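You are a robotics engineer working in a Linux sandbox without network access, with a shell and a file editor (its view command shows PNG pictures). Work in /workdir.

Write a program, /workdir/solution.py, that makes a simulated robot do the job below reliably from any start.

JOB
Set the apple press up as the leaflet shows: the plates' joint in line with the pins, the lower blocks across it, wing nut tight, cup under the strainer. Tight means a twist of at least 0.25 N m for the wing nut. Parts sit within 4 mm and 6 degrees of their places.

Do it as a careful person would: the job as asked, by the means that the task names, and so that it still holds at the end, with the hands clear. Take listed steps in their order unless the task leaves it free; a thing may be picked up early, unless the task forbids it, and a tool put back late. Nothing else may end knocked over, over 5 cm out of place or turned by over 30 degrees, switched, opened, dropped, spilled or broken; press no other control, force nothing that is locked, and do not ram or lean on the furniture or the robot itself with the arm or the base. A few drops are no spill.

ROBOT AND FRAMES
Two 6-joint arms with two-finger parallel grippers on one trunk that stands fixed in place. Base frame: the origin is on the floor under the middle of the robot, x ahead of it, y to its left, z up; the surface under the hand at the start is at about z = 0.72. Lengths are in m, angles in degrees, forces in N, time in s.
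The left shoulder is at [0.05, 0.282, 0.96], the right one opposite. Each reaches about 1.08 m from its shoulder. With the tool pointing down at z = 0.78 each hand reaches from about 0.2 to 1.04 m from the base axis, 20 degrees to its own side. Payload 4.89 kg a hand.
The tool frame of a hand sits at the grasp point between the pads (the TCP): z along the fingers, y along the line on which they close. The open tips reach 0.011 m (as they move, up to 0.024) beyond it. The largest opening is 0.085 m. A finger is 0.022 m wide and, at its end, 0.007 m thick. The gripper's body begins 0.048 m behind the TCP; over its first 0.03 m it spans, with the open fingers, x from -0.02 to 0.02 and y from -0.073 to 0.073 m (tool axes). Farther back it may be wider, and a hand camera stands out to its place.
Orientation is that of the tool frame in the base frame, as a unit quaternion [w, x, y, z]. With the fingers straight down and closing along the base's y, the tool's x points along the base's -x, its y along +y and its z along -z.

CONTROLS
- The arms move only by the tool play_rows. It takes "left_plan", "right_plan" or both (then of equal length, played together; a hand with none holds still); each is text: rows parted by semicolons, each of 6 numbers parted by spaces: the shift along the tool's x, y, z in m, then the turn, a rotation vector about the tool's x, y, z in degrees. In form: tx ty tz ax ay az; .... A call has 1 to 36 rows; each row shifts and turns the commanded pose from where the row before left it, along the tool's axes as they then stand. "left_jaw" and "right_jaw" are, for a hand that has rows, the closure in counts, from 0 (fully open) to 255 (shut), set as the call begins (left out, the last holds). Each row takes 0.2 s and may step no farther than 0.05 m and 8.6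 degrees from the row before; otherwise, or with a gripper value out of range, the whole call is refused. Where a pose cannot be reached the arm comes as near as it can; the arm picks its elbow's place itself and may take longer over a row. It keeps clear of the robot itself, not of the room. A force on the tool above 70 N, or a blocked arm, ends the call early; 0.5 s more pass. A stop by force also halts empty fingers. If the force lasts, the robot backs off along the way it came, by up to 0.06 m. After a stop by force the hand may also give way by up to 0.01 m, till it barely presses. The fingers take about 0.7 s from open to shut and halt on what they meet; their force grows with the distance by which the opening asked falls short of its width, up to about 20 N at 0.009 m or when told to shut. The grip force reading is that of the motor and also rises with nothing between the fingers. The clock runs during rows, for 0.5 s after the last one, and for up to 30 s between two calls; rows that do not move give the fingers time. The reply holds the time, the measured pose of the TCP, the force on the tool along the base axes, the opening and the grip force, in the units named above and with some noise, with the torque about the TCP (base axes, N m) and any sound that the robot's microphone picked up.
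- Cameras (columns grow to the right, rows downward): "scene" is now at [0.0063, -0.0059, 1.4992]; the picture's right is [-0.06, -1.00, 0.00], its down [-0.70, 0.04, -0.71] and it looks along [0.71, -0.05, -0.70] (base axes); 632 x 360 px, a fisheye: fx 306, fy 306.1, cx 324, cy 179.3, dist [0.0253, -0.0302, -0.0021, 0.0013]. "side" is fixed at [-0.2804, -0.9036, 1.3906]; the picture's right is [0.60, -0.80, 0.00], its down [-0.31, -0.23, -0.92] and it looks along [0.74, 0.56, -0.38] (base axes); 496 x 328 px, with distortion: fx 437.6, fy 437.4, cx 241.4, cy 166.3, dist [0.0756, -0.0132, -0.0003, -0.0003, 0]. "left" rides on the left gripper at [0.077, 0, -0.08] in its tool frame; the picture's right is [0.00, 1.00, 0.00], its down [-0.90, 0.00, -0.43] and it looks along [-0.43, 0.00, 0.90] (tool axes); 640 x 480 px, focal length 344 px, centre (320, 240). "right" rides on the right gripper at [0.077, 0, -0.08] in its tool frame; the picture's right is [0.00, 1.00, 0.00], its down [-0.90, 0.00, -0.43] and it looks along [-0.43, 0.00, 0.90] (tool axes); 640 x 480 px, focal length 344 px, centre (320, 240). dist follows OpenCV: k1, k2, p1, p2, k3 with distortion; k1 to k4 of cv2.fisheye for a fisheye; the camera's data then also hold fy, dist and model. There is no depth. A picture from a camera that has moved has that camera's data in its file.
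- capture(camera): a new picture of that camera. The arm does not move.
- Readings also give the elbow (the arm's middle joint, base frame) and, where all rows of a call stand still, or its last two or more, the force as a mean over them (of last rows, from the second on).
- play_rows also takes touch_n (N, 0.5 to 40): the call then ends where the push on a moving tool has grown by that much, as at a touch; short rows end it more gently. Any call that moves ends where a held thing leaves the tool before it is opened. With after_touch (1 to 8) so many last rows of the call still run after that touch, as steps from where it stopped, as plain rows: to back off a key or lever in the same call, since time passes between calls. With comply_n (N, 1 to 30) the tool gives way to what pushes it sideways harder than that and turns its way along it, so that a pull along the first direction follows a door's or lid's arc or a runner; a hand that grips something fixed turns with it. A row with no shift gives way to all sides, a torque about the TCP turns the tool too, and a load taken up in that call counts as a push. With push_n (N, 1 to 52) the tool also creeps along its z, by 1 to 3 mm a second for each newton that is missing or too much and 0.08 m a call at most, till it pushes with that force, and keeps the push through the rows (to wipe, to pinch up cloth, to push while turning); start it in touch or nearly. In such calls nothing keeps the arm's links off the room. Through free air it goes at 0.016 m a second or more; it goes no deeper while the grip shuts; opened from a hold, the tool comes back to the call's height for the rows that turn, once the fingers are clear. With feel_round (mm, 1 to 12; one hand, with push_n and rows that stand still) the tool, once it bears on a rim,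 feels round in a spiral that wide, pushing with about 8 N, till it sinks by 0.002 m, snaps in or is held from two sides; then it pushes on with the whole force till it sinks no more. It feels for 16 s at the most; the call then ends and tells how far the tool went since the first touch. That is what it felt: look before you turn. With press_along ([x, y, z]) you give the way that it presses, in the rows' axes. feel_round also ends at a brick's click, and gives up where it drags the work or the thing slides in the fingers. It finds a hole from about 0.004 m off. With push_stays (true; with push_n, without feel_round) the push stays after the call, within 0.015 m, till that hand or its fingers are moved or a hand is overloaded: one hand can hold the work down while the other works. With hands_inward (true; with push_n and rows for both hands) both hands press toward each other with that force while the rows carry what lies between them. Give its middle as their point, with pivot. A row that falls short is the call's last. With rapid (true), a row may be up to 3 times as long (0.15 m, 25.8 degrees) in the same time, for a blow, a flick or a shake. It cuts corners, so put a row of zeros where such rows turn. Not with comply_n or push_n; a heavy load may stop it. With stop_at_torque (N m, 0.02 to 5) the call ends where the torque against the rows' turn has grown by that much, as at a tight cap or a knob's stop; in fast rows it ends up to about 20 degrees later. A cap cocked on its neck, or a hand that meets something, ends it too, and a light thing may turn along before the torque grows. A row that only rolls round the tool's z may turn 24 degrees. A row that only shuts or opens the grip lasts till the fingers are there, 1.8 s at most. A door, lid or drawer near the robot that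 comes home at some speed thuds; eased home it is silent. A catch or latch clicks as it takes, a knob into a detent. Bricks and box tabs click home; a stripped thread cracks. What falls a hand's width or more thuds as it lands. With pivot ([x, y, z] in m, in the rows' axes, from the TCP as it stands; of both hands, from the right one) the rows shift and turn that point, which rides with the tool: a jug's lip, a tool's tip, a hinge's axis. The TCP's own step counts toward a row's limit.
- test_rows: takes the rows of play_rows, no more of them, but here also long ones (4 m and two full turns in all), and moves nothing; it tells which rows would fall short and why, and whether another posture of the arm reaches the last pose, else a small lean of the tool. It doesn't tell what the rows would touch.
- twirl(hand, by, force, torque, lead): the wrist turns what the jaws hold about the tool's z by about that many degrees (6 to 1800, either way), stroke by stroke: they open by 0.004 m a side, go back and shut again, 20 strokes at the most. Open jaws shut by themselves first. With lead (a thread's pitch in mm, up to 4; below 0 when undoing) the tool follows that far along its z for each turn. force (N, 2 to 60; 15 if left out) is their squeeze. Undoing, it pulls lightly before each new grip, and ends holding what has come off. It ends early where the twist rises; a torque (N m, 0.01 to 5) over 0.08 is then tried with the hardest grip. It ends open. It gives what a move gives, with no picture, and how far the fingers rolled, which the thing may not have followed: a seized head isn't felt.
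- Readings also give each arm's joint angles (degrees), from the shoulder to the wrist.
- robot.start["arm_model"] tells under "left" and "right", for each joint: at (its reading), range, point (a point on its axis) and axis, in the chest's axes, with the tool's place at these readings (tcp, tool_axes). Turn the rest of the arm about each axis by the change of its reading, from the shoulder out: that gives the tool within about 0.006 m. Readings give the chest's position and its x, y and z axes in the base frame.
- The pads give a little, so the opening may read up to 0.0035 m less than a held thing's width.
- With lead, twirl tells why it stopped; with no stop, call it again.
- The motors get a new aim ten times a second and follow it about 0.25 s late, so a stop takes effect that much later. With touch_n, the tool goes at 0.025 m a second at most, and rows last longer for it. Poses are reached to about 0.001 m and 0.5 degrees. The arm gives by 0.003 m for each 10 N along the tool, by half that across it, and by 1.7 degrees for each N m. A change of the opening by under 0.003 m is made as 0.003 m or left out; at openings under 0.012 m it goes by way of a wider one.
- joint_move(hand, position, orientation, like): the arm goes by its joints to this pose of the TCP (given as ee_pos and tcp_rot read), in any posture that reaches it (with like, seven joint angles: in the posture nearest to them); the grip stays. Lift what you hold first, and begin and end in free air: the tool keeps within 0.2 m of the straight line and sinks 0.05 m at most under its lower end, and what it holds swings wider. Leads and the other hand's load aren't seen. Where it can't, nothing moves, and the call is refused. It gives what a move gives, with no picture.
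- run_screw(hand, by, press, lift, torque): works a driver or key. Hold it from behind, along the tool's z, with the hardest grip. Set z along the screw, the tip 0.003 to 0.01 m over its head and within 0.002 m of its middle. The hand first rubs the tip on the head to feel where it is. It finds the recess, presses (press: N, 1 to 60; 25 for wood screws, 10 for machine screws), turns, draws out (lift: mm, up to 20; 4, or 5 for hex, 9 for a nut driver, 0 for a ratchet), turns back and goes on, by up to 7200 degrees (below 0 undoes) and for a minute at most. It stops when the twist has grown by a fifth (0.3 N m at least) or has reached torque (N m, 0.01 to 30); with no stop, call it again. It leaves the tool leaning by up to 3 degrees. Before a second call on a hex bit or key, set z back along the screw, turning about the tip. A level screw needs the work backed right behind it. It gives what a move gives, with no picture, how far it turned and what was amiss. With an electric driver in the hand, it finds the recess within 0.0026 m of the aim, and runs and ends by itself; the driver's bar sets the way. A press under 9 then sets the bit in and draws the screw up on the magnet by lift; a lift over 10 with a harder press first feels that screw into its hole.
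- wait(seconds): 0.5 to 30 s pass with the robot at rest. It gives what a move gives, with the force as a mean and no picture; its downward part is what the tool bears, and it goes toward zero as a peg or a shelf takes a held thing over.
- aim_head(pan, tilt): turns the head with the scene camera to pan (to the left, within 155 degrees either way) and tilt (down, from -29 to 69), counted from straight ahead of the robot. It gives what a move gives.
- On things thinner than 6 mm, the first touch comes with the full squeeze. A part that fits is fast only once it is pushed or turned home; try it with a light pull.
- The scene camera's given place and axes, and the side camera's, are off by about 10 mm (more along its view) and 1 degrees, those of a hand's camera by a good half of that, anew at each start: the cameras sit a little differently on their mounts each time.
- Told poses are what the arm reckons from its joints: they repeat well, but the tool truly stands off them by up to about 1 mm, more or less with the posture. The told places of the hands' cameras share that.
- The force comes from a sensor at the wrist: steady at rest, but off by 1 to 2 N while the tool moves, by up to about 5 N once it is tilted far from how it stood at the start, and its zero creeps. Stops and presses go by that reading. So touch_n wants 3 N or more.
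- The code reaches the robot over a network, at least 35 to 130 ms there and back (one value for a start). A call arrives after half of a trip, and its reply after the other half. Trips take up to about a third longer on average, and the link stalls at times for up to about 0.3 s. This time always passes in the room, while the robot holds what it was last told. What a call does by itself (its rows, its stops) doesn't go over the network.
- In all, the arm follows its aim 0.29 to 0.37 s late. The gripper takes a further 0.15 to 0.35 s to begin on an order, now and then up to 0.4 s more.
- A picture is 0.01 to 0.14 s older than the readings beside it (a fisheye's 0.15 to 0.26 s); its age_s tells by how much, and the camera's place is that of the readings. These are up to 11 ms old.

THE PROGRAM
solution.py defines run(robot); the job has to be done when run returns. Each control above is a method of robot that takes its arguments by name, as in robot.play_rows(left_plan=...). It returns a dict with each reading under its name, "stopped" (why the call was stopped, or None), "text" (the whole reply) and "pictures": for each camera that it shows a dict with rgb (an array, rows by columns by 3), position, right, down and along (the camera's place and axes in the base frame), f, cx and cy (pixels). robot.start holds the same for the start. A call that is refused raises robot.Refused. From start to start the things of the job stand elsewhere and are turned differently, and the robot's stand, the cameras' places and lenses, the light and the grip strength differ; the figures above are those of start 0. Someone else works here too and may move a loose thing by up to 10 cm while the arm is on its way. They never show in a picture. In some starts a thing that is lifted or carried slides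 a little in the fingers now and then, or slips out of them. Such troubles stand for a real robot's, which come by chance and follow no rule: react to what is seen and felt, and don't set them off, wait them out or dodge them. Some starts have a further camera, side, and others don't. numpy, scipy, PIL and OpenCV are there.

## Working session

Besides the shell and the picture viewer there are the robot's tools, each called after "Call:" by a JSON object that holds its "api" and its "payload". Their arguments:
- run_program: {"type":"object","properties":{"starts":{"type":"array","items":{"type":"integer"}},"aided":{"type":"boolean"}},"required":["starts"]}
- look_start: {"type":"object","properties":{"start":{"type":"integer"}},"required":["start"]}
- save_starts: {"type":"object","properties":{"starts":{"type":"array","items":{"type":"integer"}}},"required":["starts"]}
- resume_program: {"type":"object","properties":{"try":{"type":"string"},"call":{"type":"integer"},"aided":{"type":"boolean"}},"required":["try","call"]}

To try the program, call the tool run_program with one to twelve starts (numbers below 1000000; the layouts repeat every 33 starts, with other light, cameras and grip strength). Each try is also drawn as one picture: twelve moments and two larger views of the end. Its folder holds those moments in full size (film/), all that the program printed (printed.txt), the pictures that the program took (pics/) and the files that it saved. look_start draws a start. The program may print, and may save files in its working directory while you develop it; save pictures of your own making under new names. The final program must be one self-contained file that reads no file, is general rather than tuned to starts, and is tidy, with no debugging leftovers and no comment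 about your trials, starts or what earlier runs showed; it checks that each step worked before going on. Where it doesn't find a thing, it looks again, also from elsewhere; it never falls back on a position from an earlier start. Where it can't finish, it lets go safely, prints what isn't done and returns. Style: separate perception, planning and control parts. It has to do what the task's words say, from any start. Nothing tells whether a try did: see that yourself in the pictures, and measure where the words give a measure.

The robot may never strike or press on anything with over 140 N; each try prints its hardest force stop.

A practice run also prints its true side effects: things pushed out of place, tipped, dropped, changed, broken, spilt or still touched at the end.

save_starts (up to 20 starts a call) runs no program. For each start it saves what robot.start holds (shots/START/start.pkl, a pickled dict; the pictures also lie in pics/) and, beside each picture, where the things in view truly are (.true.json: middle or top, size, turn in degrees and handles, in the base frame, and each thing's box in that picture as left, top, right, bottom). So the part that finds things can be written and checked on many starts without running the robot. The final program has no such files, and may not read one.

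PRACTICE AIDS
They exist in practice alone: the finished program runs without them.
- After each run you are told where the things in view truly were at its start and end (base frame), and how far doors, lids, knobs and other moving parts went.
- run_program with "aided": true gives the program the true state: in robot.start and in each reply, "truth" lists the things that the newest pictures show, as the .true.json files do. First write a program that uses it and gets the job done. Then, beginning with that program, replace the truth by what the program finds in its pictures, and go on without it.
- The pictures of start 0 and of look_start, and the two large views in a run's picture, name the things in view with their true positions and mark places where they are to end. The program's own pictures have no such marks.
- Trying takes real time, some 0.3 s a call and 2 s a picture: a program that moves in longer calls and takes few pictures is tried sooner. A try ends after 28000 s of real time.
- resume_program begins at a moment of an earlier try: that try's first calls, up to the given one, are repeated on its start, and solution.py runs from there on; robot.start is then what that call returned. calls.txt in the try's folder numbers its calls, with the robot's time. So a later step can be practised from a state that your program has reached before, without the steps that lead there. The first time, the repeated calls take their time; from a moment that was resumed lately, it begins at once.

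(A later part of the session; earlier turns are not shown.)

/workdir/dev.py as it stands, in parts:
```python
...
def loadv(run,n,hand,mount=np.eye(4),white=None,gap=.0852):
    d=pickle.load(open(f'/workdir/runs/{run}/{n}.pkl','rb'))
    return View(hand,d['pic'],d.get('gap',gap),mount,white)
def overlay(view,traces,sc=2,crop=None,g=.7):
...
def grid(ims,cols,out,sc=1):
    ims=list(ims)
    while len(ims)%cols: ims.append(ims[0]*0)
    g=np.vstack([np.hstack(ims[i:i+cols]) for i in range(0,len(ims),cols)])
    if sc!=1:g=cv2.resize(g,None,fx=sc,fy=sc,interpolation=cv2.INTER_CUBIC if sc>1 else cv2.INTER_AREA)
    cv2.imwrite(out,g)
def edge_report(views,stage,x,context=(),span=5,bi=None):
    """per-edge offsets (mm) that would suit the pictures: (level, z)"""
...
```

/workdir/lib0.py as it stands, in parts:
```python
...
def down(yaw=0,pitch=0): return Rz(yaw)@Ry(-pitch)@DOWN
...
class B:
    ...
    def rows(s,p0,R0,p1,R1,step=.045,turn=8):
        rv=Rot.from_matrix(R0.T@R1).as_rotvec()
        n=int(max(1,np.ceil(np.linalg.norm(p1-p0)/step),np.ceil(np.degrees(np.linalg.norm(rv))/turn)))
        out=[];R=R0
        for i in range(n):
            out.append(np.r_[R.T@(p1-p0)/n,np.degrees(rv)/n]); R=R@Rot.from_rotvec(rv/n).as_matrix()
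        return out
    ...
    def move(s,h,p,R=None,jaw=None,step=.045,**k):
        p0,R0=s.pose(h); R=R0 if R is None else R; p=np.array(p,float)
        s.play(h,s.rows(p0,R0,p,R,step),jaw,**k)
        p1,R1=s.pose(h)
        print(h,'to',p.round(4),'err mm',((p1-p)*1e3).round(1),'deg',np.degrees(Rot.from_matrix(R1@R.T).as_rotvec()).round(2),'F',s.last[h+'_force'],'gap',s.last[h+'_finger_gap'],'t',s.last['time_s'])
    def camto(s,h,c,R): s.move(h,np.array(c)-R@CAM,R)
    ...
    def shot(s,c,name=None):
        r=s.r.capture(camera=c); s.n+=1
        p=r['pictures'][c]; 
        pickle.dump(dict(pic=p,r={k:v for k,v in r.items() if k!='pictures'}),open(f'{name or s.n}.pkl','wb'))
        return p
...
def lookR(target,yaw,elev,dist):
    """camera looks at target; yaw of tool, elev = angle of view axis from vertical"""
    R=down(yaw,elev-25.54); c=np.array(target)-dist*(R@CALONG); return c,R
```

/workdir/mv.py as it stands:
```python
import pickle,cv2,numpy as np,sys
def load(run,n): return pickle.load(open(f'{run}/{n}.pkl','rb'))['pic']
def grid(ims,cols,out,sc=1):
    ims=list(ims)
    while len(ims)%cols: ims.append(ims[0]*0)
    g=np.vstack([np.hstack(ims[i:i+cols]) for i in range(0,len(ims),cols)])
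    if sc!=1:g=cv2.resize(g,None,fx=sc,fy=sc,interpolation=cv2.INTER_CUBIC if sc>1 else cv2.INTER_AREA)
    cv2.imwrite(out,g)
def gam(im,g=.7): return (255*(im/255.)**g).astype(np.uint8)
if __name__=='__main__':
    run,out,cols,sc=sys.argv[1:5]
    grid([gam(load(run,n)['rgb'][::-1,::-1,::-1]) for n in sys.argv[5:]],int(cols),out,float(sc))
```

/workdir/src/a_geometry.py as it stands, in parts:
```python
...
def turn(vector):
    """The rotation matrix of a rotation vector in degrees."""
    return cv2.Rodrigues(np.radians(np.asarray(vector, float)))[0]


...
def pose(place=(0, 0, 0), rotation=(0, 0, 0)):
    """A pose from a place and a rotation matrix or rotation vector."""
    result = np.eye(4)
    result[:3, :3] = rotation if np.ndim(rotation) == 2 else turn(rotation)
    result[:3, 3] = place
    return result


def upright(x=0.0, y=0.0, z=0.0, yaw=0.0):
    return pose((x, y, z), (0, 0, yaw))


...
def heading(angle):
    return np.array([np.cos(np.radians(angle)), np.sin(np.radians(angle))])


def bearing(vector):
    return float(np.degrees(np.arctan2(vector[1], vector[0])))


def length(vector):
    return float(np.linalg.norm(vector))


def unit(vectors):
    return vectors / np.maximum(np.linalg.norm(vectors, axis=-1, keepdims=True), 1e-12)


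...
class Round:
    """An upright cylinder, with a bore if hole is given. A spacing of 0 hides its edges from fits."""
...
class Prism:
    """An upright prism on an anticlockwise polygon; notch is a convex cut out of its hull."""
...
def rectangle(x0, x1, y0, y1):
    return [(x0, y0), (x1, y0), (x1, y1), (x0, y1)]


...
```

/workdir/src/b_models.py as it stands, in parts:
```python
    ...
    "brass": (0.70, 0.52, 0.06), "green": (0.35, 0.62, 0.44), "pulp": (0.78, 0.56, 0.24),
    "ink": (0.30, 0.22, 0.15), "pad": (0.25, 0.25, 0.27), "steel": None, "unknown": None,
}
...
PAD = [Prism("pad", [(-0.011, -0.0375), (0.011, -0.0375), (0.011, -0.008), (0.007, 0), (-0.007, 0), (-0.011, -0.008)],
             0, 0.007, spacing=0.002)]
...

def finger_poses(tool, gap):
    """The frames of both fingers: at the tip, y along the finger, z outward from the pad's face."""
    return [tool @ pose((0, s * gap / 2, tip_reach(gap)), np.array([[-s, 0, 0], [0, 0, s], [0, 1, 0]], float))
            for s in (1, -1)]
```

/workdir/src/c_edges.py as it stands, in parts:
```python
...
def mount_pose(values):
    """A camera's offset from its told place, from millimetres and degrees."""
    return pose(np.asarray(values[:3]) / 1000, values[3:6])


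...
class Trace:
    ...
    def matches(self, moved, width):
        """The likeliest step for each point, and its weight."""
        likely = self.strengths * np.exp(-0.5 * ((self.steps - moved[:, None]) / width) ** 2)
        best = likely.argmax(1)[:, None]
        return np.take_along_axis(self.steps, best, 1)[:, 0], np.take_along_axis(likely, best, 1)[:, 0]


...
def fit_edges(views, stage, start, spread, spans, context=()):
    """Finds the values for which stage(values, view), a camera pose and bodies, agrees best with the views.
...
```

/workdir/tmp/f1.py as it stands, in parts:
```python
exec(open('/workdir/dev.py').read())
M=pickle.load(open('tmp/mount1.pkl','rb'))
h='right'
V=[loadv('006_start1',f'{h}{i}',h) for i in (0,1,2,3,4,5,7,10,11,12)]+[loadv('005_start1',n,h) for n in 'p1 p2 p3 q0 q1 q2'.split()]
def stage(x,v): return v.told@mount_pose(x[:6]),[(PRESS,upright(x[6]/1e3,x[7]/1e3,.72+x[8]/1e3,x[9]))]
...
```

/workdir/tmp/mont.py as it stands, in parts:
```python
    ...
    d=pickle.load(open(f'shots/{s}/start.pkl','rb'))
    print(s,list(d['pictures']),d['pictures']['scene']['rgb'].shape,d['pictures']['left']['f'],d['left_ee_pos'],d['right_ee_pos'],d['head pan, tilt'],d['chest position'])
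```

View /workdir/tmp/a.png

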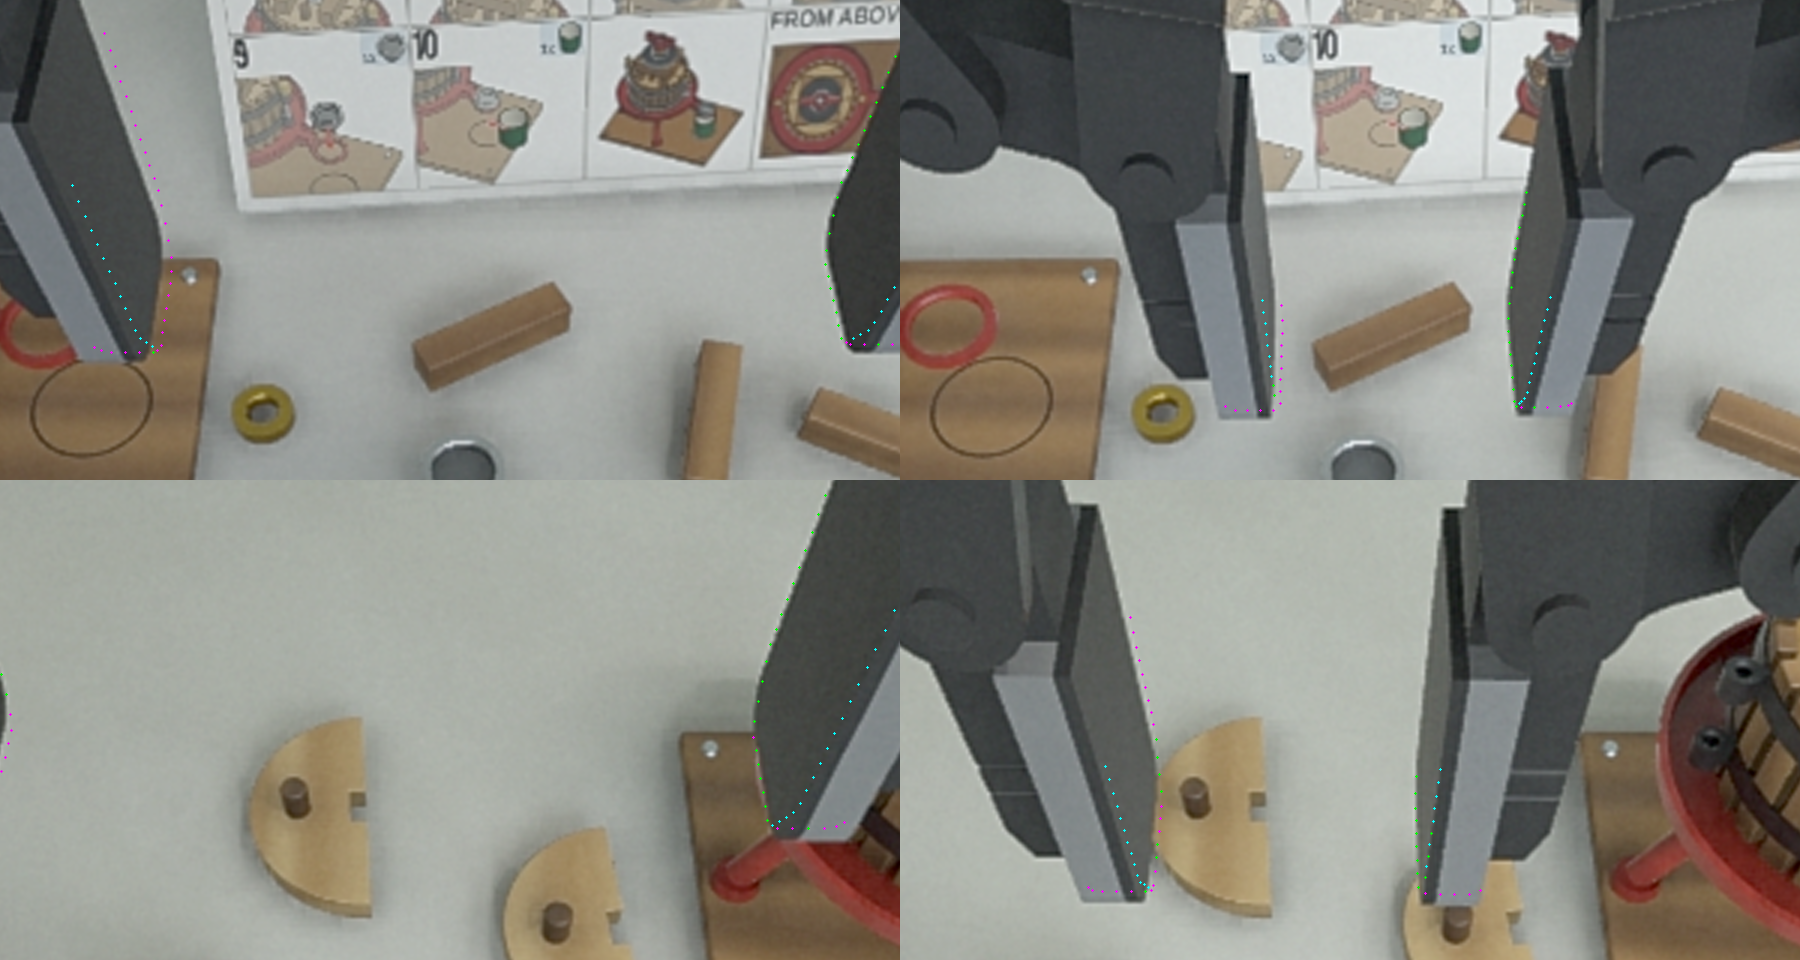

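```bash
cd /workdir; python3 - <<'E'
s=open('src/b_models.py').read()
a=s.index('PAD = [');b=s.index('def finger_poses')
s=s[:a]+'''PAD = [box("rubber", (-0.011, 0.011), (-0.0375, 0), (0, 0.0015), 0.002),
       box("pad", (-0.011, 0.011), (-0.0375, 0), (0.0015, 0.007), 0.002)]
FINGER_BACK = [box("unknown", (-0.008, 0.008), (-0.040, -0.004), (0.007, 0.017), 0),
               box("unknown", (-0.016, 0.016), (-0.070, -0.036), (0.003, 0.022), 0),
               box("unknown", (-0.022, 0.022), (-0.110, -0.046), (0.018, 0.060), 0),
               box("unknown", (-0.022, 0.022), (-0.110, -0.060), (-0.012, 0.018), 0)]


'''+s[b:]
s=s.replace('"pad": (0.25, 0.25, 0.27), ','"pad": (0.55, 0.56, 0.62), "rubber": (0.2, 0.2, 0.2),\n    ')
open('src/b_models.py','w').write(s)
E
cat > tmp/f2.py <<'E'
exec(open('/workdir/dev.py').read())
M=pickle.load(open('tmp/mount2.pkl','rb')); ims=[]; out={}
for h in ('right','left'):
    m=mount_pose(M[h][:6])
    for j,g in ((0,.0852),(60,.0653),(120,.0451),(160,.032),(200,.0182),(230,.0084)):
        W=[loadv('006_start1',f'{h}j{j}',h,m,gap=g)]
        if j==0: W+=[loadv('006_start1',f'{h}{i}',h,m) for i in (0,1,2,3,4,5)]
        def st2(x,v): return v.camera,[(PAD,a) for a in finger_poses(v.tool@pose(x[:3]/1e3),v.gap+x[3]/1e3)]
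        f=fit_edges(W,st2,[0]*4,[2,2,2,2],[8,4,3]); print(h,j,f.values.round(2),round(f.support,2),f.points)
        if j==0 and h=='left': edge_report(W,st2,f.values,span=3)
        if j in(0,160) and h=='right': ims+=[overlay(W[0],f.traces,3,(1100,560,325,380))]
grid(ims,1,'tmp/a.png')
E
python3 tmp/f2.py
```

```text
right 0 [ 0.99  0.65 -1.16  0.65] 0.79 1379
right 60 [ 0.7   0.63 -1.2   0.63] 0.79 186
right 120 [ 0.43  0.61 -1.12  0.78] 0.8 180
right 160 [ 0.31  0.59 -1.08  0.76] 0.81 177
right 200 [-2.25  0.45  0.    0.87] 0.87 171
right 230 [-2.22  0.47 -0.42  0.43] 0.9 165
left 0 [ 0.59  0.31 -0.31  0.58] 0.76 1379
0 [  0.  -37.5   0. ] n 154 d [-0.11  0.07] sd [0.27 0.22] sup 0.31
0 [  0.  -37.5   1.5] n 154 d [-0.02  0.02] sd [0.19 0.16] sup 0.65
0 [ 11.  -18.8   0. ] n 266 d [-0.06 -0.02] sd [0.08 0.04] sup 0.5
0 [ 11.  -18.8   1.5] n 133 d [ 0.01 -0.  ] sd [1.23 0.7 ] sup 0.84
0 [-11.  -18.8   0. ] n 266 d [-0.06 -0.04] sd [0.1  0.04] sup 0.48
0 [-11.  -18.8   1.5] n 133 d [ 0.02 -0.  ] sd [1.12 0.86] sup 0.83
0 [-11.  -37.5   0.8] vert n 14 d [-0.03  0.  ] sd [0.14 0.09] sup 0.58
0 [0. 0. 0.] n 154 d [0.48 0.23] sd [0.41 0.2 ] sup 0.74
1 [  0.  -37.5   1.5] n 154 d [-0.02  0.02] sd [0.19 0.16] sup 0.65
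1 [ 11.  -18.8   1.5] n 133 d [ 0.01 -0.  ] sd [1.23 0.7 ] sup 0.84
1 [ 11.  -18.8   7. ] n 28 d [-0.26 -0.4 ] sd [1.19 0.77] sup 0.52
1 [-11.    0.    4.2] vert n 21 d [-0.66  0.49] sd [0.86 1.14] sup 0.11
1 [-11.  -18.8   1.5] n 133 d [ 0.02 -0.  ] sd [1.12 0.86] sup 0.83
1 [-11.  -18.8   7. ] n 28 d [-0.29 -0.34] sd [1.08 0.92] sup 0.59
1 [11.   0.   4.2] vert n 21 d [0.14 0.1 ] sd [0.87 1.15] sup 0.05
left 60 [ 0.47  0.32 -0.5   0.49] 0.79 197
left 120 [ 0.33  0.33 -0.57  0.64] 0.79 187
left 160 [ 0.43  0.32 -0.75  0.59] 0.79 186
left 200 [ 0.13  0.33 -0.6   0.35] 0.8 187
left 230 [-2.22  0.5   0.24  0.66] 0.85 177
```

```bash
cd /workdir; sed -i 's/^        print(h,.to.,p.round.*/        if np.linalg.norm(p1-p)>.003: print(h,"short",p.round(3),((p1-p)*1e3).round(1))/' lib0.py; cat > solution.py <<'E'
import sys,os
sys.path.insert(0,'/workdir')
from lib0 import *
def run(robot):
    b=B(robot)
    b.move('left',[0.35,0.55,1.1],down(0))
    for h,L in (('right',dict(nut=(.486,.013,[40,80]),cup=(.52,-.344,[0,50]),strainer=(.64,-.297,[-25,40]),washer=(.686,-.189,[20,60]))),('left',dict(disc=(.484,.302,[0,-50]),pins=(.568,.416,[-20,-80]),plate=(.733,.363,[-70,-110])))):
        for n,(x,y,ys) in L.items():
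            for i,(yaw,el,d) in enumerate([(ys[0],30,.17),(ys[0],68,.19),(ys[1],60,.19)]):
                c,R=lookR([x,y,.76 if n in('pins','cup') else .735],yaw,el,d)
                b.camto(h,c+[0,0,.08],R); b.camto(h,c,R); b.last=robot.wait(seconds=0.5); b.shot(h,f'{n}{i}'); b.camto(h,c+[0,0,.08],R)
        b.move(h,[0.35,-.55 if h=='right' else .55,1.1],down(0))
E
```

```text
(no output)
```

Call:
{"api": "run_program", "payload": {"starts": [1], "aided": true}}

```text
start 1: the program ran to its end; ended at 121 s after 108 calls; force stops 0; side effects: none; picture: runs/007_start1/film.png
truly, at the start (base frame, m): basket pin middle [0.546, 0.425, 0.757], turned -111.0 degrees; basket pin middle [0.59, 0.408, 0.757], turned -111.0 degrees; half plate middle [0.655, 0.228, 0.736], turned 6.0 degrees; half plate middle [0.733, 0.363, 0.736], turned 4.0 degrees; oak block middle [0.676, -0.429, 0.731], turned -12.0 degrees; oak block middle [0.452, -0.094, 0.731], turned 102.0 degrees; oak block middle [0.661, -0.521, 0.731], turned 64.0 degrees; oak block middle [0.733, -0.314, 0.731], turned 118.0 degrees; iron pressure disc middle [0.484, 0.302, 0.729], turned -109.0 degrees; brass washer middle [0.686, -0.189, 0.724], turned 84.0 degrees; little strainer middle [0.64, -0.297, 0.73], turned 166.0 degrees; green enamel cup middle [0.52, -0.344, 0.744], turned -136.0 degrees; wing nut middle [0.486, 0.013, 0.735], turned -32.0 degrees; leaflet middle [0.942, -0.366, 0.853], turned -86.0 degrees; pin holder middle [0.568, 0.416, 0.737], turned -21.0 degrees
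truly, at the end (base frame, m): basket pin middle [0.546, 0.425, 0.757], turned -111.0 degrees; basket pin middle [0.59, 0.408, 0.757], turned -111.0 degrees; half plate middle [0.655, 0.228, 0.736], turned 6.0 degrees; half plate middle [0.733, 0.363, 0.736], turned 4.0 degrees; oak block middle [0.676, -0.429, 0.731], turned -12.0 degrees; oak block middle [0.452, -0.094, 0.731], turned 102.0 degrees; oak block middle [0.661, -0.521, 0.731], turned 64.0 degrees; oak block middle [0.733, -0.314, 0.731], turned 118.0 degrees; iron pressure disc middle [0.484, 0.302, 0.729], turned -109.0 degrees; brass washer middle [0.686, -0.189, 0.724], turned 84.0 degrees; little strainer middle [0.64, -0.297, 0.73], turned 166.0 degrees; green enamel cup middle [0.52, -0.344, 0.744], turned -136.0 degrees; wing nut middle [0.486, 0.013, 0.735], turned -32.0 degrees; pin holder middle [0.568, 0.416, 0.737], turned -21.0 degrees
right short [ 0.455 -0.344  0.904] [3.  0.5 1.5]
right short [ 0.455 -0.344  0.824] [ 3.4  0.4 81.2]
right short [ 0.455 -0.344  0.904] [3.4 0.4 1.2]
left short [0.419 0.302 0.879] [11.9  0.2  2. ]
left short [0.419 0.302 0.799] [12.   0.3 80.8]
left short [0.419 0.302 0.879] [11.9  0.3  0.9]
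left short [0.448 0.345 0.888] [-17.6 -42.4  -7.7]
left short [0.448 0.345 0.808] [-17.6 -42.4  72.3]
left short [0.448 0.345 0.888] [-17.6 -42.4  -7.7]
```

```bash
cd /workdir; python3 - <<'E'
from mv import *
import glob
r=sorted(glob.glob('runs/*'))[-1]; print(r)
grid([cv2.resize(gam(load(r,f'{n}{i}')['rgb'][::-1,::-1,::-1])[150:330,200:440],None,fx=2,fy=2,interpolation=cv2.INTER_CUBIC) for n,i in [('nut',1),('nut',2),('cup',1),('strainer',1),('washer',1),('disc',1),('pins',2),('plate',2),('disc',0),('strainer',0),('pins',1),('cup',0)]],4,'tmp/a.png')
E
```

```text
runs/007_start1
```

View /workdir/tmp/a.png

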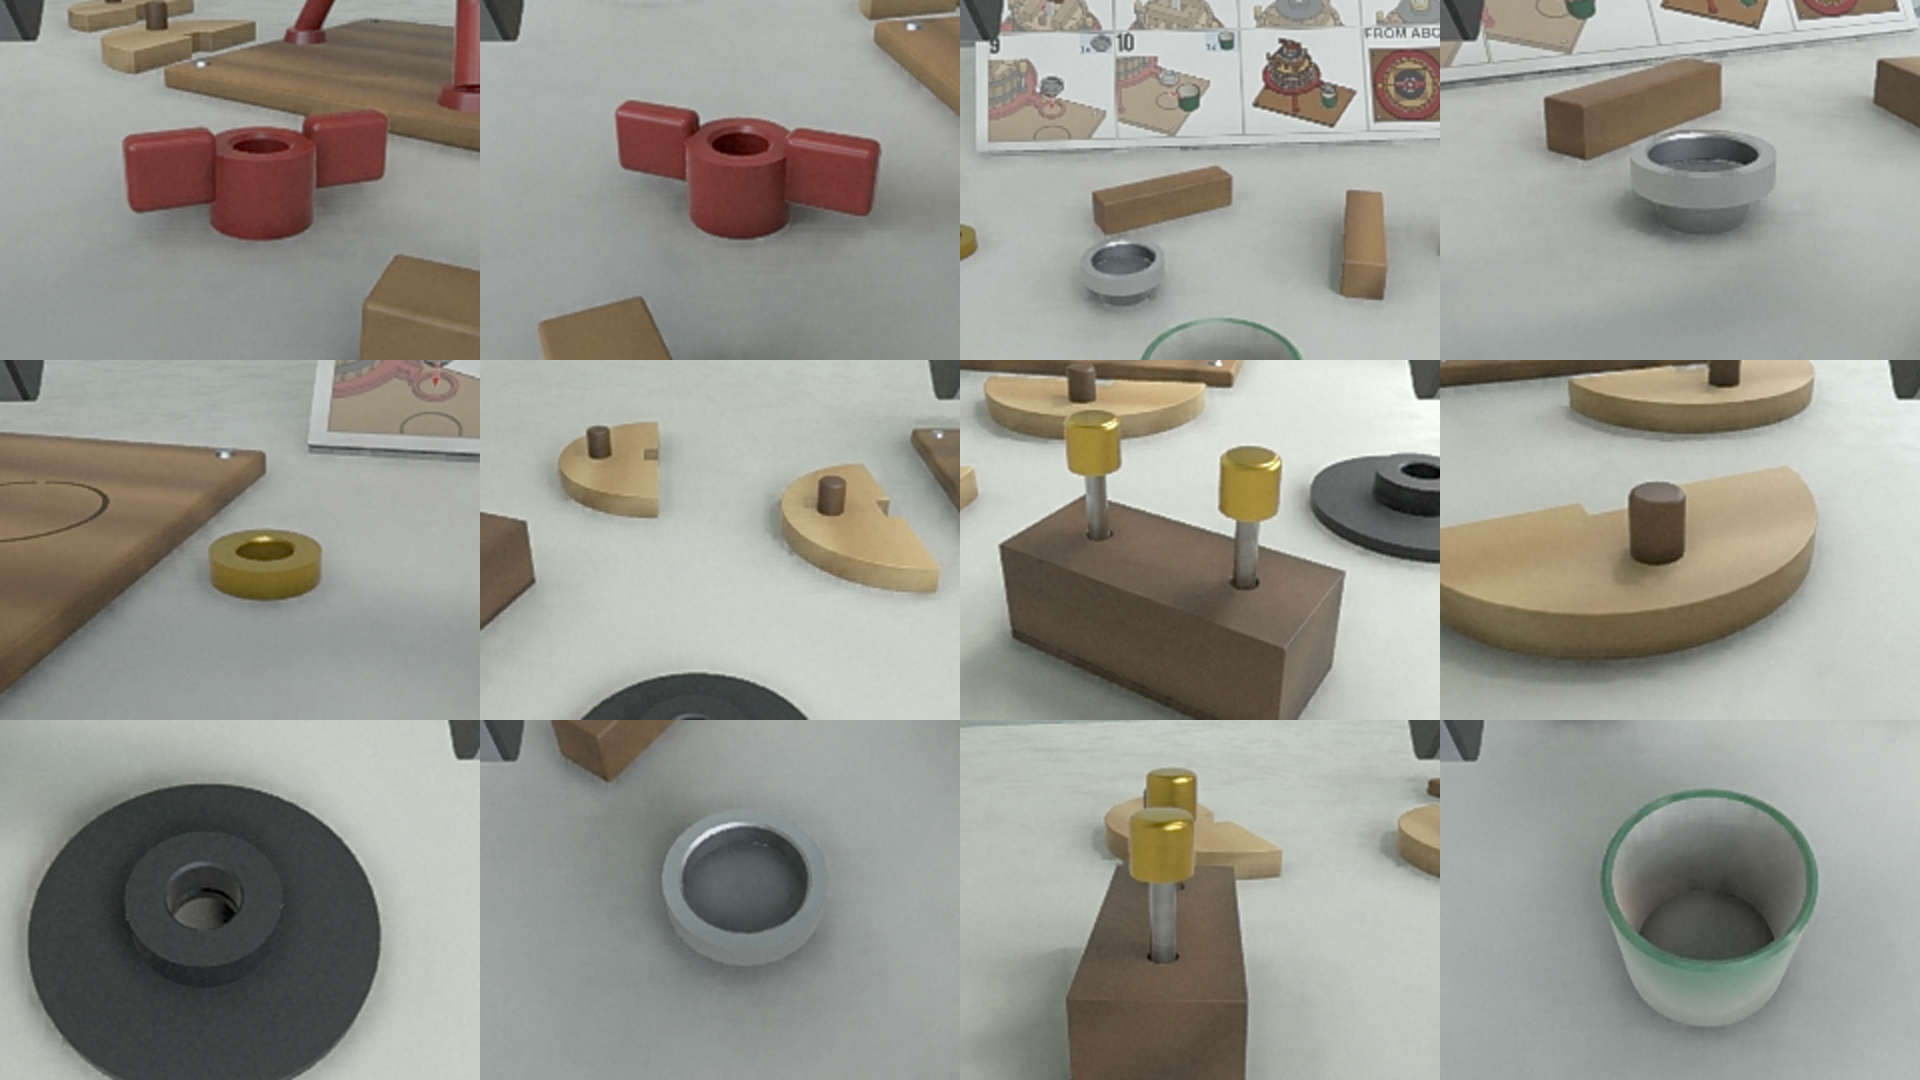

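```bash
cd /workdir; cat > src/b_parts.py <<'E'
KNOB_OFFSET, PIN_SPACING = 0.040, 0.048
HALF_DISC = [0.064 * heading(a) for a in np.linspace(0.9, 179.1, 25)]
SHAPES = {
    "pin": [Round("brass", 0.0075, 0.050, 0.066, spacing=0.0015), Round("steel", 0.003, 0, 0.050, spacing=0.002)],
    "holder": [box("walnut", (-0.045, 0.045), (-0.020, 0.020), (0, 0.034))],
    "plate": [Prism("beech", [*HALF_DISC, (-0.010, 0.001), (-0.010, 0.010), (0.010, 0.010), (0.010, 0.001)],
                    0, 0.014, rectangle(-0.010, 0.010, -0.010, 0.010)),
              Round("walnut", 0.007, 0.014, 0.032, at=(0, KNOB_OFFSET), spacing=0.002)],
    "block": [box("oak", (-0.045, 0.045), (-0.011, 0.011), (0, 0.022))],
    "disc": [Round("iron", 0.045, 0, 0.006, 0.009), Round("iron", 0.018, 0.006, 0.018, 0.009, spacing=0.002)],
    "washer": [Round("brass", 0.017, 0, 0.009, 0.009, spacing=0.0015)],
    "nut": [Round("red", 0.015, 0, 0.024, 0.008, spacing=0.002),
            box("red", (0.014, 0.040), (-0.005, 0.005), (0.010, 0.030), 0.002),
            box("red", (-0.040, -0.014), (-0.005, 0.005), (0.010, 0.030), 0.002)],
    "strainer": [Round("steel", 0.0215, 0.012, 0.021, 0.017, spacing=0.002), Round("steel", 0.016, 0, 0.012, spacing=0)],
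    "cup": [Round("green", 0.028, 0.046, 0.048, 0.0255, spacing=0.002), Round("steel", 0.0265, 0, 0.046, 0.0245, spacing=0)],
}


E
cat > tmp/f3.py <<'E'
exec(open('/workdir/dev.py').read())
M=pickle.load(open('tmp/mount2.pkl','rb')); ims=[]
for n,k,h,x0 in (('nut','nut','right',(486,13,-32)),('cup','cup','right',(520,-344,0)),('strainer','strainer','right',(640,-297,0)),('washer','washer','right',(686,-189,0)),('disc','disc','left',(484,302,0)),('plate','plate','left',(735.3,330.6,4)),('pins','pin','left',(546,425,0)),('pins','holder','left',(568,416,-21))):
    m=mount_pose(M[h][:6]); V=[loadv('007_start1',f'{n}{i}',h,m) for i in range(3)]+[loadv('005_start1',n,h,m)]
    z=.724 if k=='pin' else .72
    ctx=[(SHAPES['holder'],upright(.568,.416,.72,-21))] if k=='pin' else []
    def st(x,v): return v.camera,[(SHAPES[k],upright(x[0]/1e3,x[1]/1e3,z+(M[h][8]+x[3])/1e3,x[2]))]
    f=fit_edges(V,st,[*x0,0],[3,3,3 if k in('nut','plate','holder') else .001,.05],[8,4,3],ctx); print(k,f.values.round(2),round(f.support,2),f.points)
    if k not in('plate','holder'): edge_report(V,st,f.values,ctx,span=6)
    ims.append(overlay(V[2 if k!='plate' else 3],f.traces,2,(480,480)))
grid(ims,4,'tmp/a.png')
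E
python3 tmp/f3.py | grep -v vert
```

```text
nut [485.27  12.76 -29.71  -0.05] 0.41 565
0 flank n 65 d [-0.48  0.  ] sd [0.14 1.41] sup 0.22
0 r=15.0 z=0.0 n 80 d [-0.04 -0.77] sd [0.14 0.19] sup 0.66
0 r=15.0 z=24.0 n 140 d [ 1.7  -0.38] sd [0.13 0.13] sup 0.33
0 r=8.0 z=0.0 n 12 d [-1.77 -1.07] sd [0.77 1.24] sup 0.22
0 r=8.0 z=24.0 n 100 d [ 0.18 -1.18] sd [0.16 0.18] sup 0.21
1 [14.  0. 30.] n 20 d [-1.63 -1.64] sd [0.33 0.47] sup 0.19
1 [27.  5. 30.] n 52 d [-0.37 -1.8 ] sd [0.17 0.18] sup 0.59
1 [27. -5. 10.] n 49 d [-0.57 -1.58] sd [0.21 0.21] sup 0.58
1 [27. -5. 30.] n 52 d [-0.19 -0.7 ] sd [0.23 0.28] sup 0.22
1 [40.  0. 30.] n 20 d [-0.72 -1.53] sd [0.34 0.41] sup 0.6
2 [-14.   0.  30.] n 20 d [-1.9  -0.54] sd [0.32 0.38] sup 0.35
2 [-27.   5.  30.] n 52 d [ 1.86 -1.57] sd [0.17 0.16] sup 0.64
2 [-27.  -5.  10.] n 52 d [-3.22 -1.68] sd [0.27 0.24] sup 0.52
2 [-27.  -5.  30.] n 52 d [-0.25 -0.19] sd [0.28 0.26] sup 0.18
2 [-40.   0.  30.] n 20 d [-0.18 -2.36] sd [0.17 0.39] sup 0.5
cup [ 520.12 -343.6     0.     -0.05] 0.67 738
0 r=25.5 z=46.0 n 181 d [-0.26  1.19] sd [0.08 0.13] sup 0.82
0 r=25.5 z=48.0 n 320 d [-0.33 -0.65] sd [0.04 0.08] sup 0.49
0 r=28.0 z=46.0 n 152 d [0.51 3.51] sd [0.08 0.16] sup 0.49
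0 r=28.0 z=48.0 n 352 d [ 0.17 -0.87] sd [0.04 0.08] sup 0.62
strainer [ 640.02 -296.2    -0.     -0.07] 0.55 374
0 flank n 32 d [-0.04  0.  ] sd [0.12 1.41] sup 0.52
0 r=17.0 z=12.0 n 90 d [ 0.15 -0.49] sd [0.17 0.26] sup 0.29
0 r=17.0 z=21.0 n 212 d [-0.55 -1.2 ] sd [0.07 0.11] sup 0.35
0 r=21.5 z=12.0 n 124 d [-0.15 -0.65] sd [0.1  0.19] sup 0.43
0 r=21.5 z=21.0 n 272 d [ 0.11 -0.5 ] sd [0.06 0.09] sup 0.41
washer [ 685.63 -188.18    0.     -0.11] 0.63 437
0 flank n 48 d [-0.18 -0.  ] sd [0.1  1.41] sup 0.59
0 r=17.0 z=0.0 n 134 d [-0.26 -0.82] sd [0.09 0.14] sup 0.77
0 r=17.0 z=9.0 n 284 d [-0.02 -0.69] sd [0.06 0.09] sup 0.47
0 r=9.0 z=0.0 n 42 d [ 0.17 -0.22] sd [0.26 0.4 ] sup 0.37
0 r=9.0 z=9.0 n 152 d [-0.28 -1.24] sd [0.1  0.15] sup 0.28
disc [483.44 302.62   0.    -0.09] 0.82 456
0 flank n 12 d [-0.15  0.  ] sd [0.16 1.41] sup 0.92
0 r=45.0 z=0.0 n 124 d [-0.28 -0.98] sd [0.08 0.21] sup 0.89
0 r=45.0 z=6.0 n 376 d [-0.04 -0.48] sd [0.05 0.11] sup 0.64
0 r=9.0 z=0.0 n 19 d [0.36 0.84] sd [0.46 1.05] sup 0.32
0 r=9.0 z=6.0 n 28 d [-0.94  0.56] sd [0.41 0.84] sup 0.17
1 flank n 48 d [0.87 0.  ] sd [0.2  1.41] sup 0.14
1 r=18.0 z=18.0 n 228 d [ 1.03 -0.41] sd [0.1  0.23] sup 0.14
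1 r=18.0 z=6.0 n 105 d [ 0.65 -0.92] sd [0.3  0.68] sup 0.08
1 r=9.0 z=18.0 n 112 d [-0.15 -1.26] sd [0.12 0.24] sup 0.22
1 r=9.0 z=6.0 n 42 d [-1.    0.73] sd [0.35 0.74] sup 0.17
plate [734.42 332.39   4.48  -0.11] 0.44 667
pin [545.35 425.71  -0.     0.01] 0.49 265
0 flank n 88 d [0.07 0.  ] sd [0.05 1.41] sup 0.62
0 r=7.5 z=50.0 n 63 d [-0.  1.] sd [0.11 0.16] sup 0.57
0 r=7.5 z=66.0 n 124 d [-0.2  -1.73] sd [0.07 0.12] sup 0.41
1 flank n 38 d [0.08 0.  ] sd [0.11 1.41] sup 0.55
holder [567.44 417.14 -21.1   -0.07] 0.69 424
```

View /workdir/tmp/a.png

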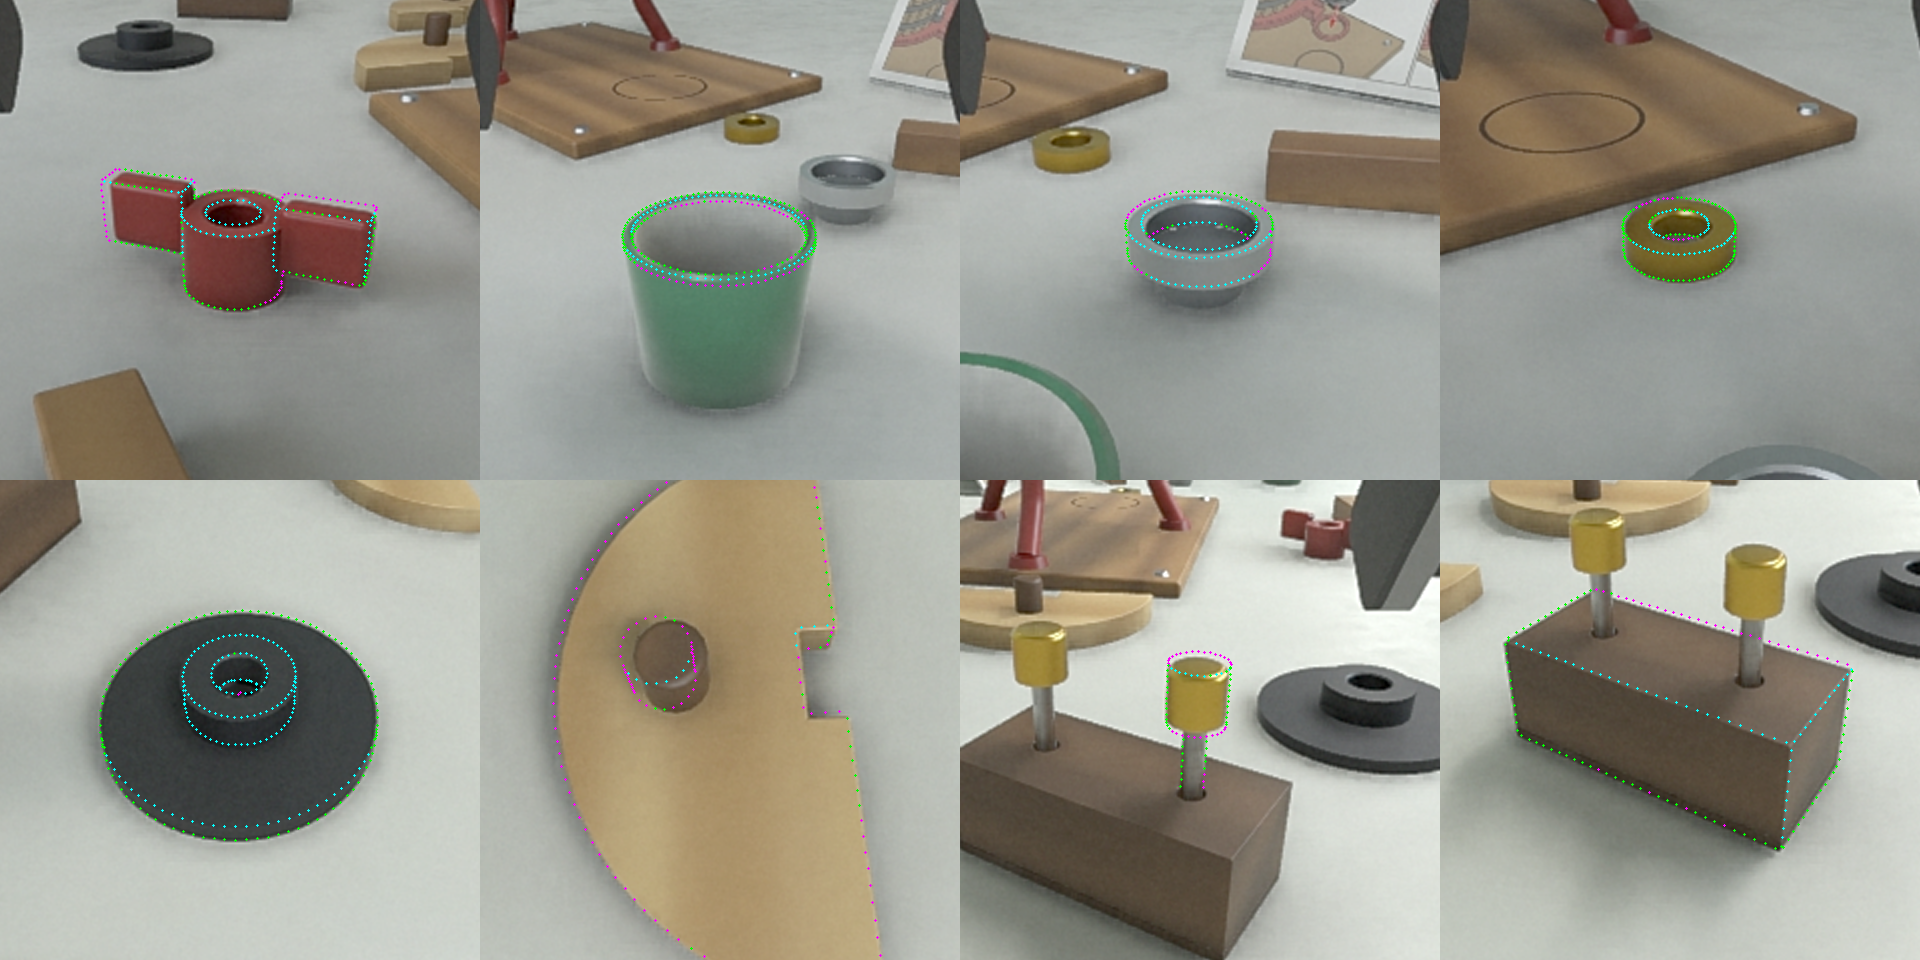

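```bash
cd /workdir; cat > tmp/f4.py <<'E'
exec(open('/workdir/dev.py').read())
M=pickle.load(open('tmp/mount2.pkl','rb')); ims=[]
def plate(R,e,nw,nd,t,kr,kh,ko):
    a0=np.degrees(np.arcsin(e/R))
    return [Prism("beech", [*[R*heading(a) for a in np.linspace(a0,180-a0,25)], (-nw,e),(-nw,nd),(nw,nd),(nw,e)],0,t,rectangle(-nw,nw,-nd,nd)),Round("walnut",kr,t,kh,at=(0,ko),spacing=.002)]
def nut(r,h,ho,a,b,w,z0,z1): return [Round("red",r,0,h,ho,spacing=.002),box("red",(a,b),(-w,w),(z0,z1),.002),box("red",(-b,-a),(-w,w),(z0,z1),.002)]
def disc(R,t,r,h,ho): return [Round("iron",R,0,t,ho),Round("iron",r,t,h,ho,spacing=.002)]
def washer(R,t,ho): return [Round("brass",R,0,t,ho,spacing=.0015)]
def strainer(R,z0,z1,ho,r): return [Round("steel",R,z0,z1,ho,spacing=.002),Round("steel",r,0,z0,spacing=.002)]
def cup(R,z0,z1,ho,r): return [Round("green",R,z0,z1,ho,spacing=.002),Round("steel",r,0,z0,r-.002,spacing=0)]
def block(a,b,h): return [box('oak',(-a,a),(-b,b),(0,h))]
def pin(R,z0,z1,r): return [Round("brass",R,z0,z1,spacing=.0015), Round("steel",r,0,z0,spacing=.002)]
for n,B,d,h,x0 in (('nut',nut,[16,23,8,15,39.5,4.5,9,29],'right',(486,13,-32)),('plate',plate,[63.5,1,10,10,13.5,7,31,38],'left',(735.3,331.6,4)),('disc',disc,[45,6,19,18,9],'left',(484,302,0)),('washer',washer,[17,9,9],'right',(686,-189,0)),('strainer',strainer,[21.5,12,21,17,14],'right',(640,-297,0)),('cup',cup,[28,46,48,25.5,25.5],'right',(520,-344,0)),('pins',pin,[7.5,51,65,3],'left',(546,425,0)),('block',block,[45,11,22],'right',(452,-94,102))):
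    m=mount_pose(M[h][:6]); V=[loadv('007_start1',f'{n if n!="block" else "nut"}{i}',h,m) for i in range(3)]+[loadv('005_start1',n,h,m)]
    z=.724 if n=='pins' else .72
    ctx=[(SHAPES['holder'],upright(.568,.416,.72,-21))] if n=='pins' else []
    x=[*x0]; d=np.array(d,float)
    def run(d,x,sp):
        S=B(*d/1e3)
        return fit_edges(V,lambda x,v:(v.camera,[(S,upright(x[0]/1e3,x[1]/1e3,z+(M[h][8]-.7)/1e3,x[2]))]),x,[3,3,3 if n in('nut','plate','block') else .001],sp,ctx)
    def sc(f):
        w=np.concatenate([t.matches(np.zeros(len(t.points)),1.)[1] for t in f.traces]); return w.mean()
    f=run(d,x,[8,4,3,3]); best=sc(run(d,f.values,[3]))
    for st in (1,.5,.5,.25):
        for i in range(len(d)):
            for s in (1,-1):
                e=d.copy(); e[i]+=s*st; g=run(e,f.values,[3,3])
                if sc(g)>best: best,d,f=sc(g),e,g; break
    print(n,d,f.values.round(2),round(f.support,2))
E
python3 tmp/f4.py
```

```text
nut [16.   23.75  5.75 15.   39.5   4.    8.5  29.  ] [486.28  13.93 -32.31] 0.75
plate [64.5   1.75 10.   11.   13.5   7.25 30.75 38.5 ] [734.66 331.14   3.92] 0.61
disc [45.    6.   19.   17.75  8.75] [483.63 302.65  -0.  ] 0.87
washer [17.    8.5   8.75] [ 686.09 -188.11   -0.  ] 0.72
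strainer [21.5  11.75 20.75 17.   13.75] [ 640.48 -296.41   -0.  ] 0.5
cup [28.25 47.75 48.   25.25 26.25] [ 520.08 -343.56   -0.  ] 0.77
pins [ 7.5  51.75 64.75  3.  ] [545.26 425.74  -0.  ] 0.68
block [44.25 10.5  21.5 ] [451.35 -93.89 102.09] 0.53
```

```bash
cd /workdir; python3 - <<'E'
s=open('src/b_parts.py').read()
s=s.replace('0.040, 0.048','0.038, 0.048').replace('0.0075, 0.050, 0.066','0.0075, 0.0515, 0.065').replace('0.003, 0, 0.050,','0.003, 0, 0.0515,')
s=s.replace('0.014, 0.032, at','0.014, 0.031, at').replace('Round("iron", 0.018, 0.006','Round("iron", 0.019, 0.006').replace('0.017, 0, 0.009, 0.009','0.017, 0, 0.0087, 0.0088')
s=s.replace('"red", 0.015, 0, 0.024, 0.008','"red", 0.016, 0, 0.024, 0.0075').replace('(0.014, 0.040), (-0.005, 0.005), (0.010, 0.030)','(0.015, 0.0395), (-0.004, 0.004), (0.0085, 0.029)').replace('(-0.040, -0.014), (-0.005, 0.005), (0.010, 0.030)','(-0.0395, -0.015), (-0.004, 0.004), (0.0085, 0.029)')
s=s.replace('"steel", 0.016, 0, 0.012','"steel", 0.014, 0, 0.012').replace('0.028, 0.046, 0.048, 0.0255','0.0282, 0.0472, 0.048, 0.0253').replace('0.0265, 0, 0.046, 0.0245','0.0265, 0, 0.0472, 0.0253')
s=s.replace('(-0.045, 0.045), (-0.011, 0.011), (0, 0.022)','(-0.0447, 0.0447), (-0.0107, 0.0107), (0, 0.0217)')
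open('src/b_parts.py','w').write(s)
E
cat > src/e_kinematics.py <<'E'
# =============================================================================
# Planning: reach and clearance
# =============================================================================

POINTING_DOWN = np.diag([-1.0, 1.0, -1.0])


def tool_pose(place, yaw=0.0, pitch=0.0):
    """A tool pointing down with its camera behind it as seen along yaw, tipped forward by pitch."""
    return pose(place, turn((0, 0, yaw)) @ turn((0, -pitch, 0)) @ POINTING_DOWN)


class Kinematics:
    """One arm in its elbow-up posture, with the sizes that the robot tells."""

    def __init__(self, model, chest):
        points, axes = np.array(model["point"]), np.array(model["axis"])
        self.base = np.array(chest) + points[0]
        self.sense = float(np.sign(axes[0, 2]))
        self.upper, self.fore = 0.425, 0.392
        self.offset = float((points[5] - points[0]) @ axes[1])
        self.wrist = float((np.array(model["tcp"]) - points[5]) @ axes[5]) * -self.sense
        self.hand = float((np.array(model["tcp"]) - points[5]) @ np.array(model["tool_axes"])[:, 2])
        self.limits = np.delete(np.array(model["range"]), 2, 0)

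    def solve(self, tool):
        """Joint angles and the points along the arm for a tool pose; None if it is out of reach."""
        wrist = tool[:3, 3] - self.hand * tool[:3, 2] - self.base
        if length(wrist[:2]) < abs(self.offset) + 0.05:
            return None
        swing = bearing(wrist) - np.degrees(np.arcsin(self.offset / length(wrist[:2])))
        ahead, left, up = np.r_[heading(swing), 0], np.r_[heading(swing + 90), 0], np.array([0, 0, 1.0])
        link = unit(np.cross(tool[:3, 2], left))
        knuckle = wrist - self.wrist * link
        out, rise = knuckle @ ahead, knuckle[2]
        cosine = (out ** 2 + rise ** 2 - self.upper ** 2 - self.fore ** 2) / (2 * self.upper * self.fore)
        if abs(cosine) >= 1:
            return None
        bend = np.arccos(cosine)
        lift = np.arctan2(out, rise) - np.arctan2(self.fore * np.sin(bend), self.upper + self.fore * cosine)
        joints = np.degrees([np.radians(self.sense * swing), lift, bend,
                             lift + bend + np.arctan2(link[2], link @ ahead),
                             np.arccos(self.sense * tool[:3, 2] @ left),
                             self.sense * np.arctan2(tool[:3, 1] @ link, -tool[:3, 0] @ link)])
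        elbow = self.upper * (np.sin(lift) * ahead + np.cos(lift) * up)
        return joints, self.base + np.array([elbow, knuckle - 0.95 * self.offset * left, knuckle, wrist])


E
cat > solution.py <<'E'
import sys,os
sys.path.insert(0,'/workdir')
from lib0 import *
exec(open('/workdir/dev.py').read())
def run(robot):
    b=B(robot)
    K={h:Kinematics(robot.start['arm_model'][h],robot.start['chest position']) for h in('left','right')}
    print(vars(K['left']),vars(K['right']))
    def chk(h):
        p,R=b.pose(h); print(h,K[h].solve(pose(p,R))[0].round(1),b.last[h+'_joint angles'])
    b.move('left',[0.35,0.55,1.1],down(20,10)); chk('left')
    b.move('right',[0.6,-0.2,1.1],down(40,10)); chk('right')
    def test(h,p,R):
        p0,R0=b.pose(h); rows=b.rows(p0,R0,np.array(p),R)
        r=robot.test_rows(**{h+'_plan':'; '.join(' '.join(f'{v:.5f}' for v in r) for r in rows[:36])})
        s=K[h].solve(pose(p,R))
        print(np.round(p,2),s and s[0].round(0),r['text'][:260].replace('\n','|')); return r
    r=test('right',[.71,.04,1.057],down(45,-20)); print(r)
    for yaw in (0,45,90,135):
        for pit in (-15,-30): test('right',[.6,-.2,1.05],down(yaw,pit))
    test('right',[.455,-.344,.824],down(0,42))
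    test('right',[.3,-.344,.75],down(0,0))
    test('right',[.45,.1,.75],down(0,0))
    test('right',[.45,.3,.9],down(0,0))
    test('right',[.97,-.3,.75],down(0,0))
    test('right',[.1,-.75,1.1],down(-70,0))
E
```

```text
(no output)
```

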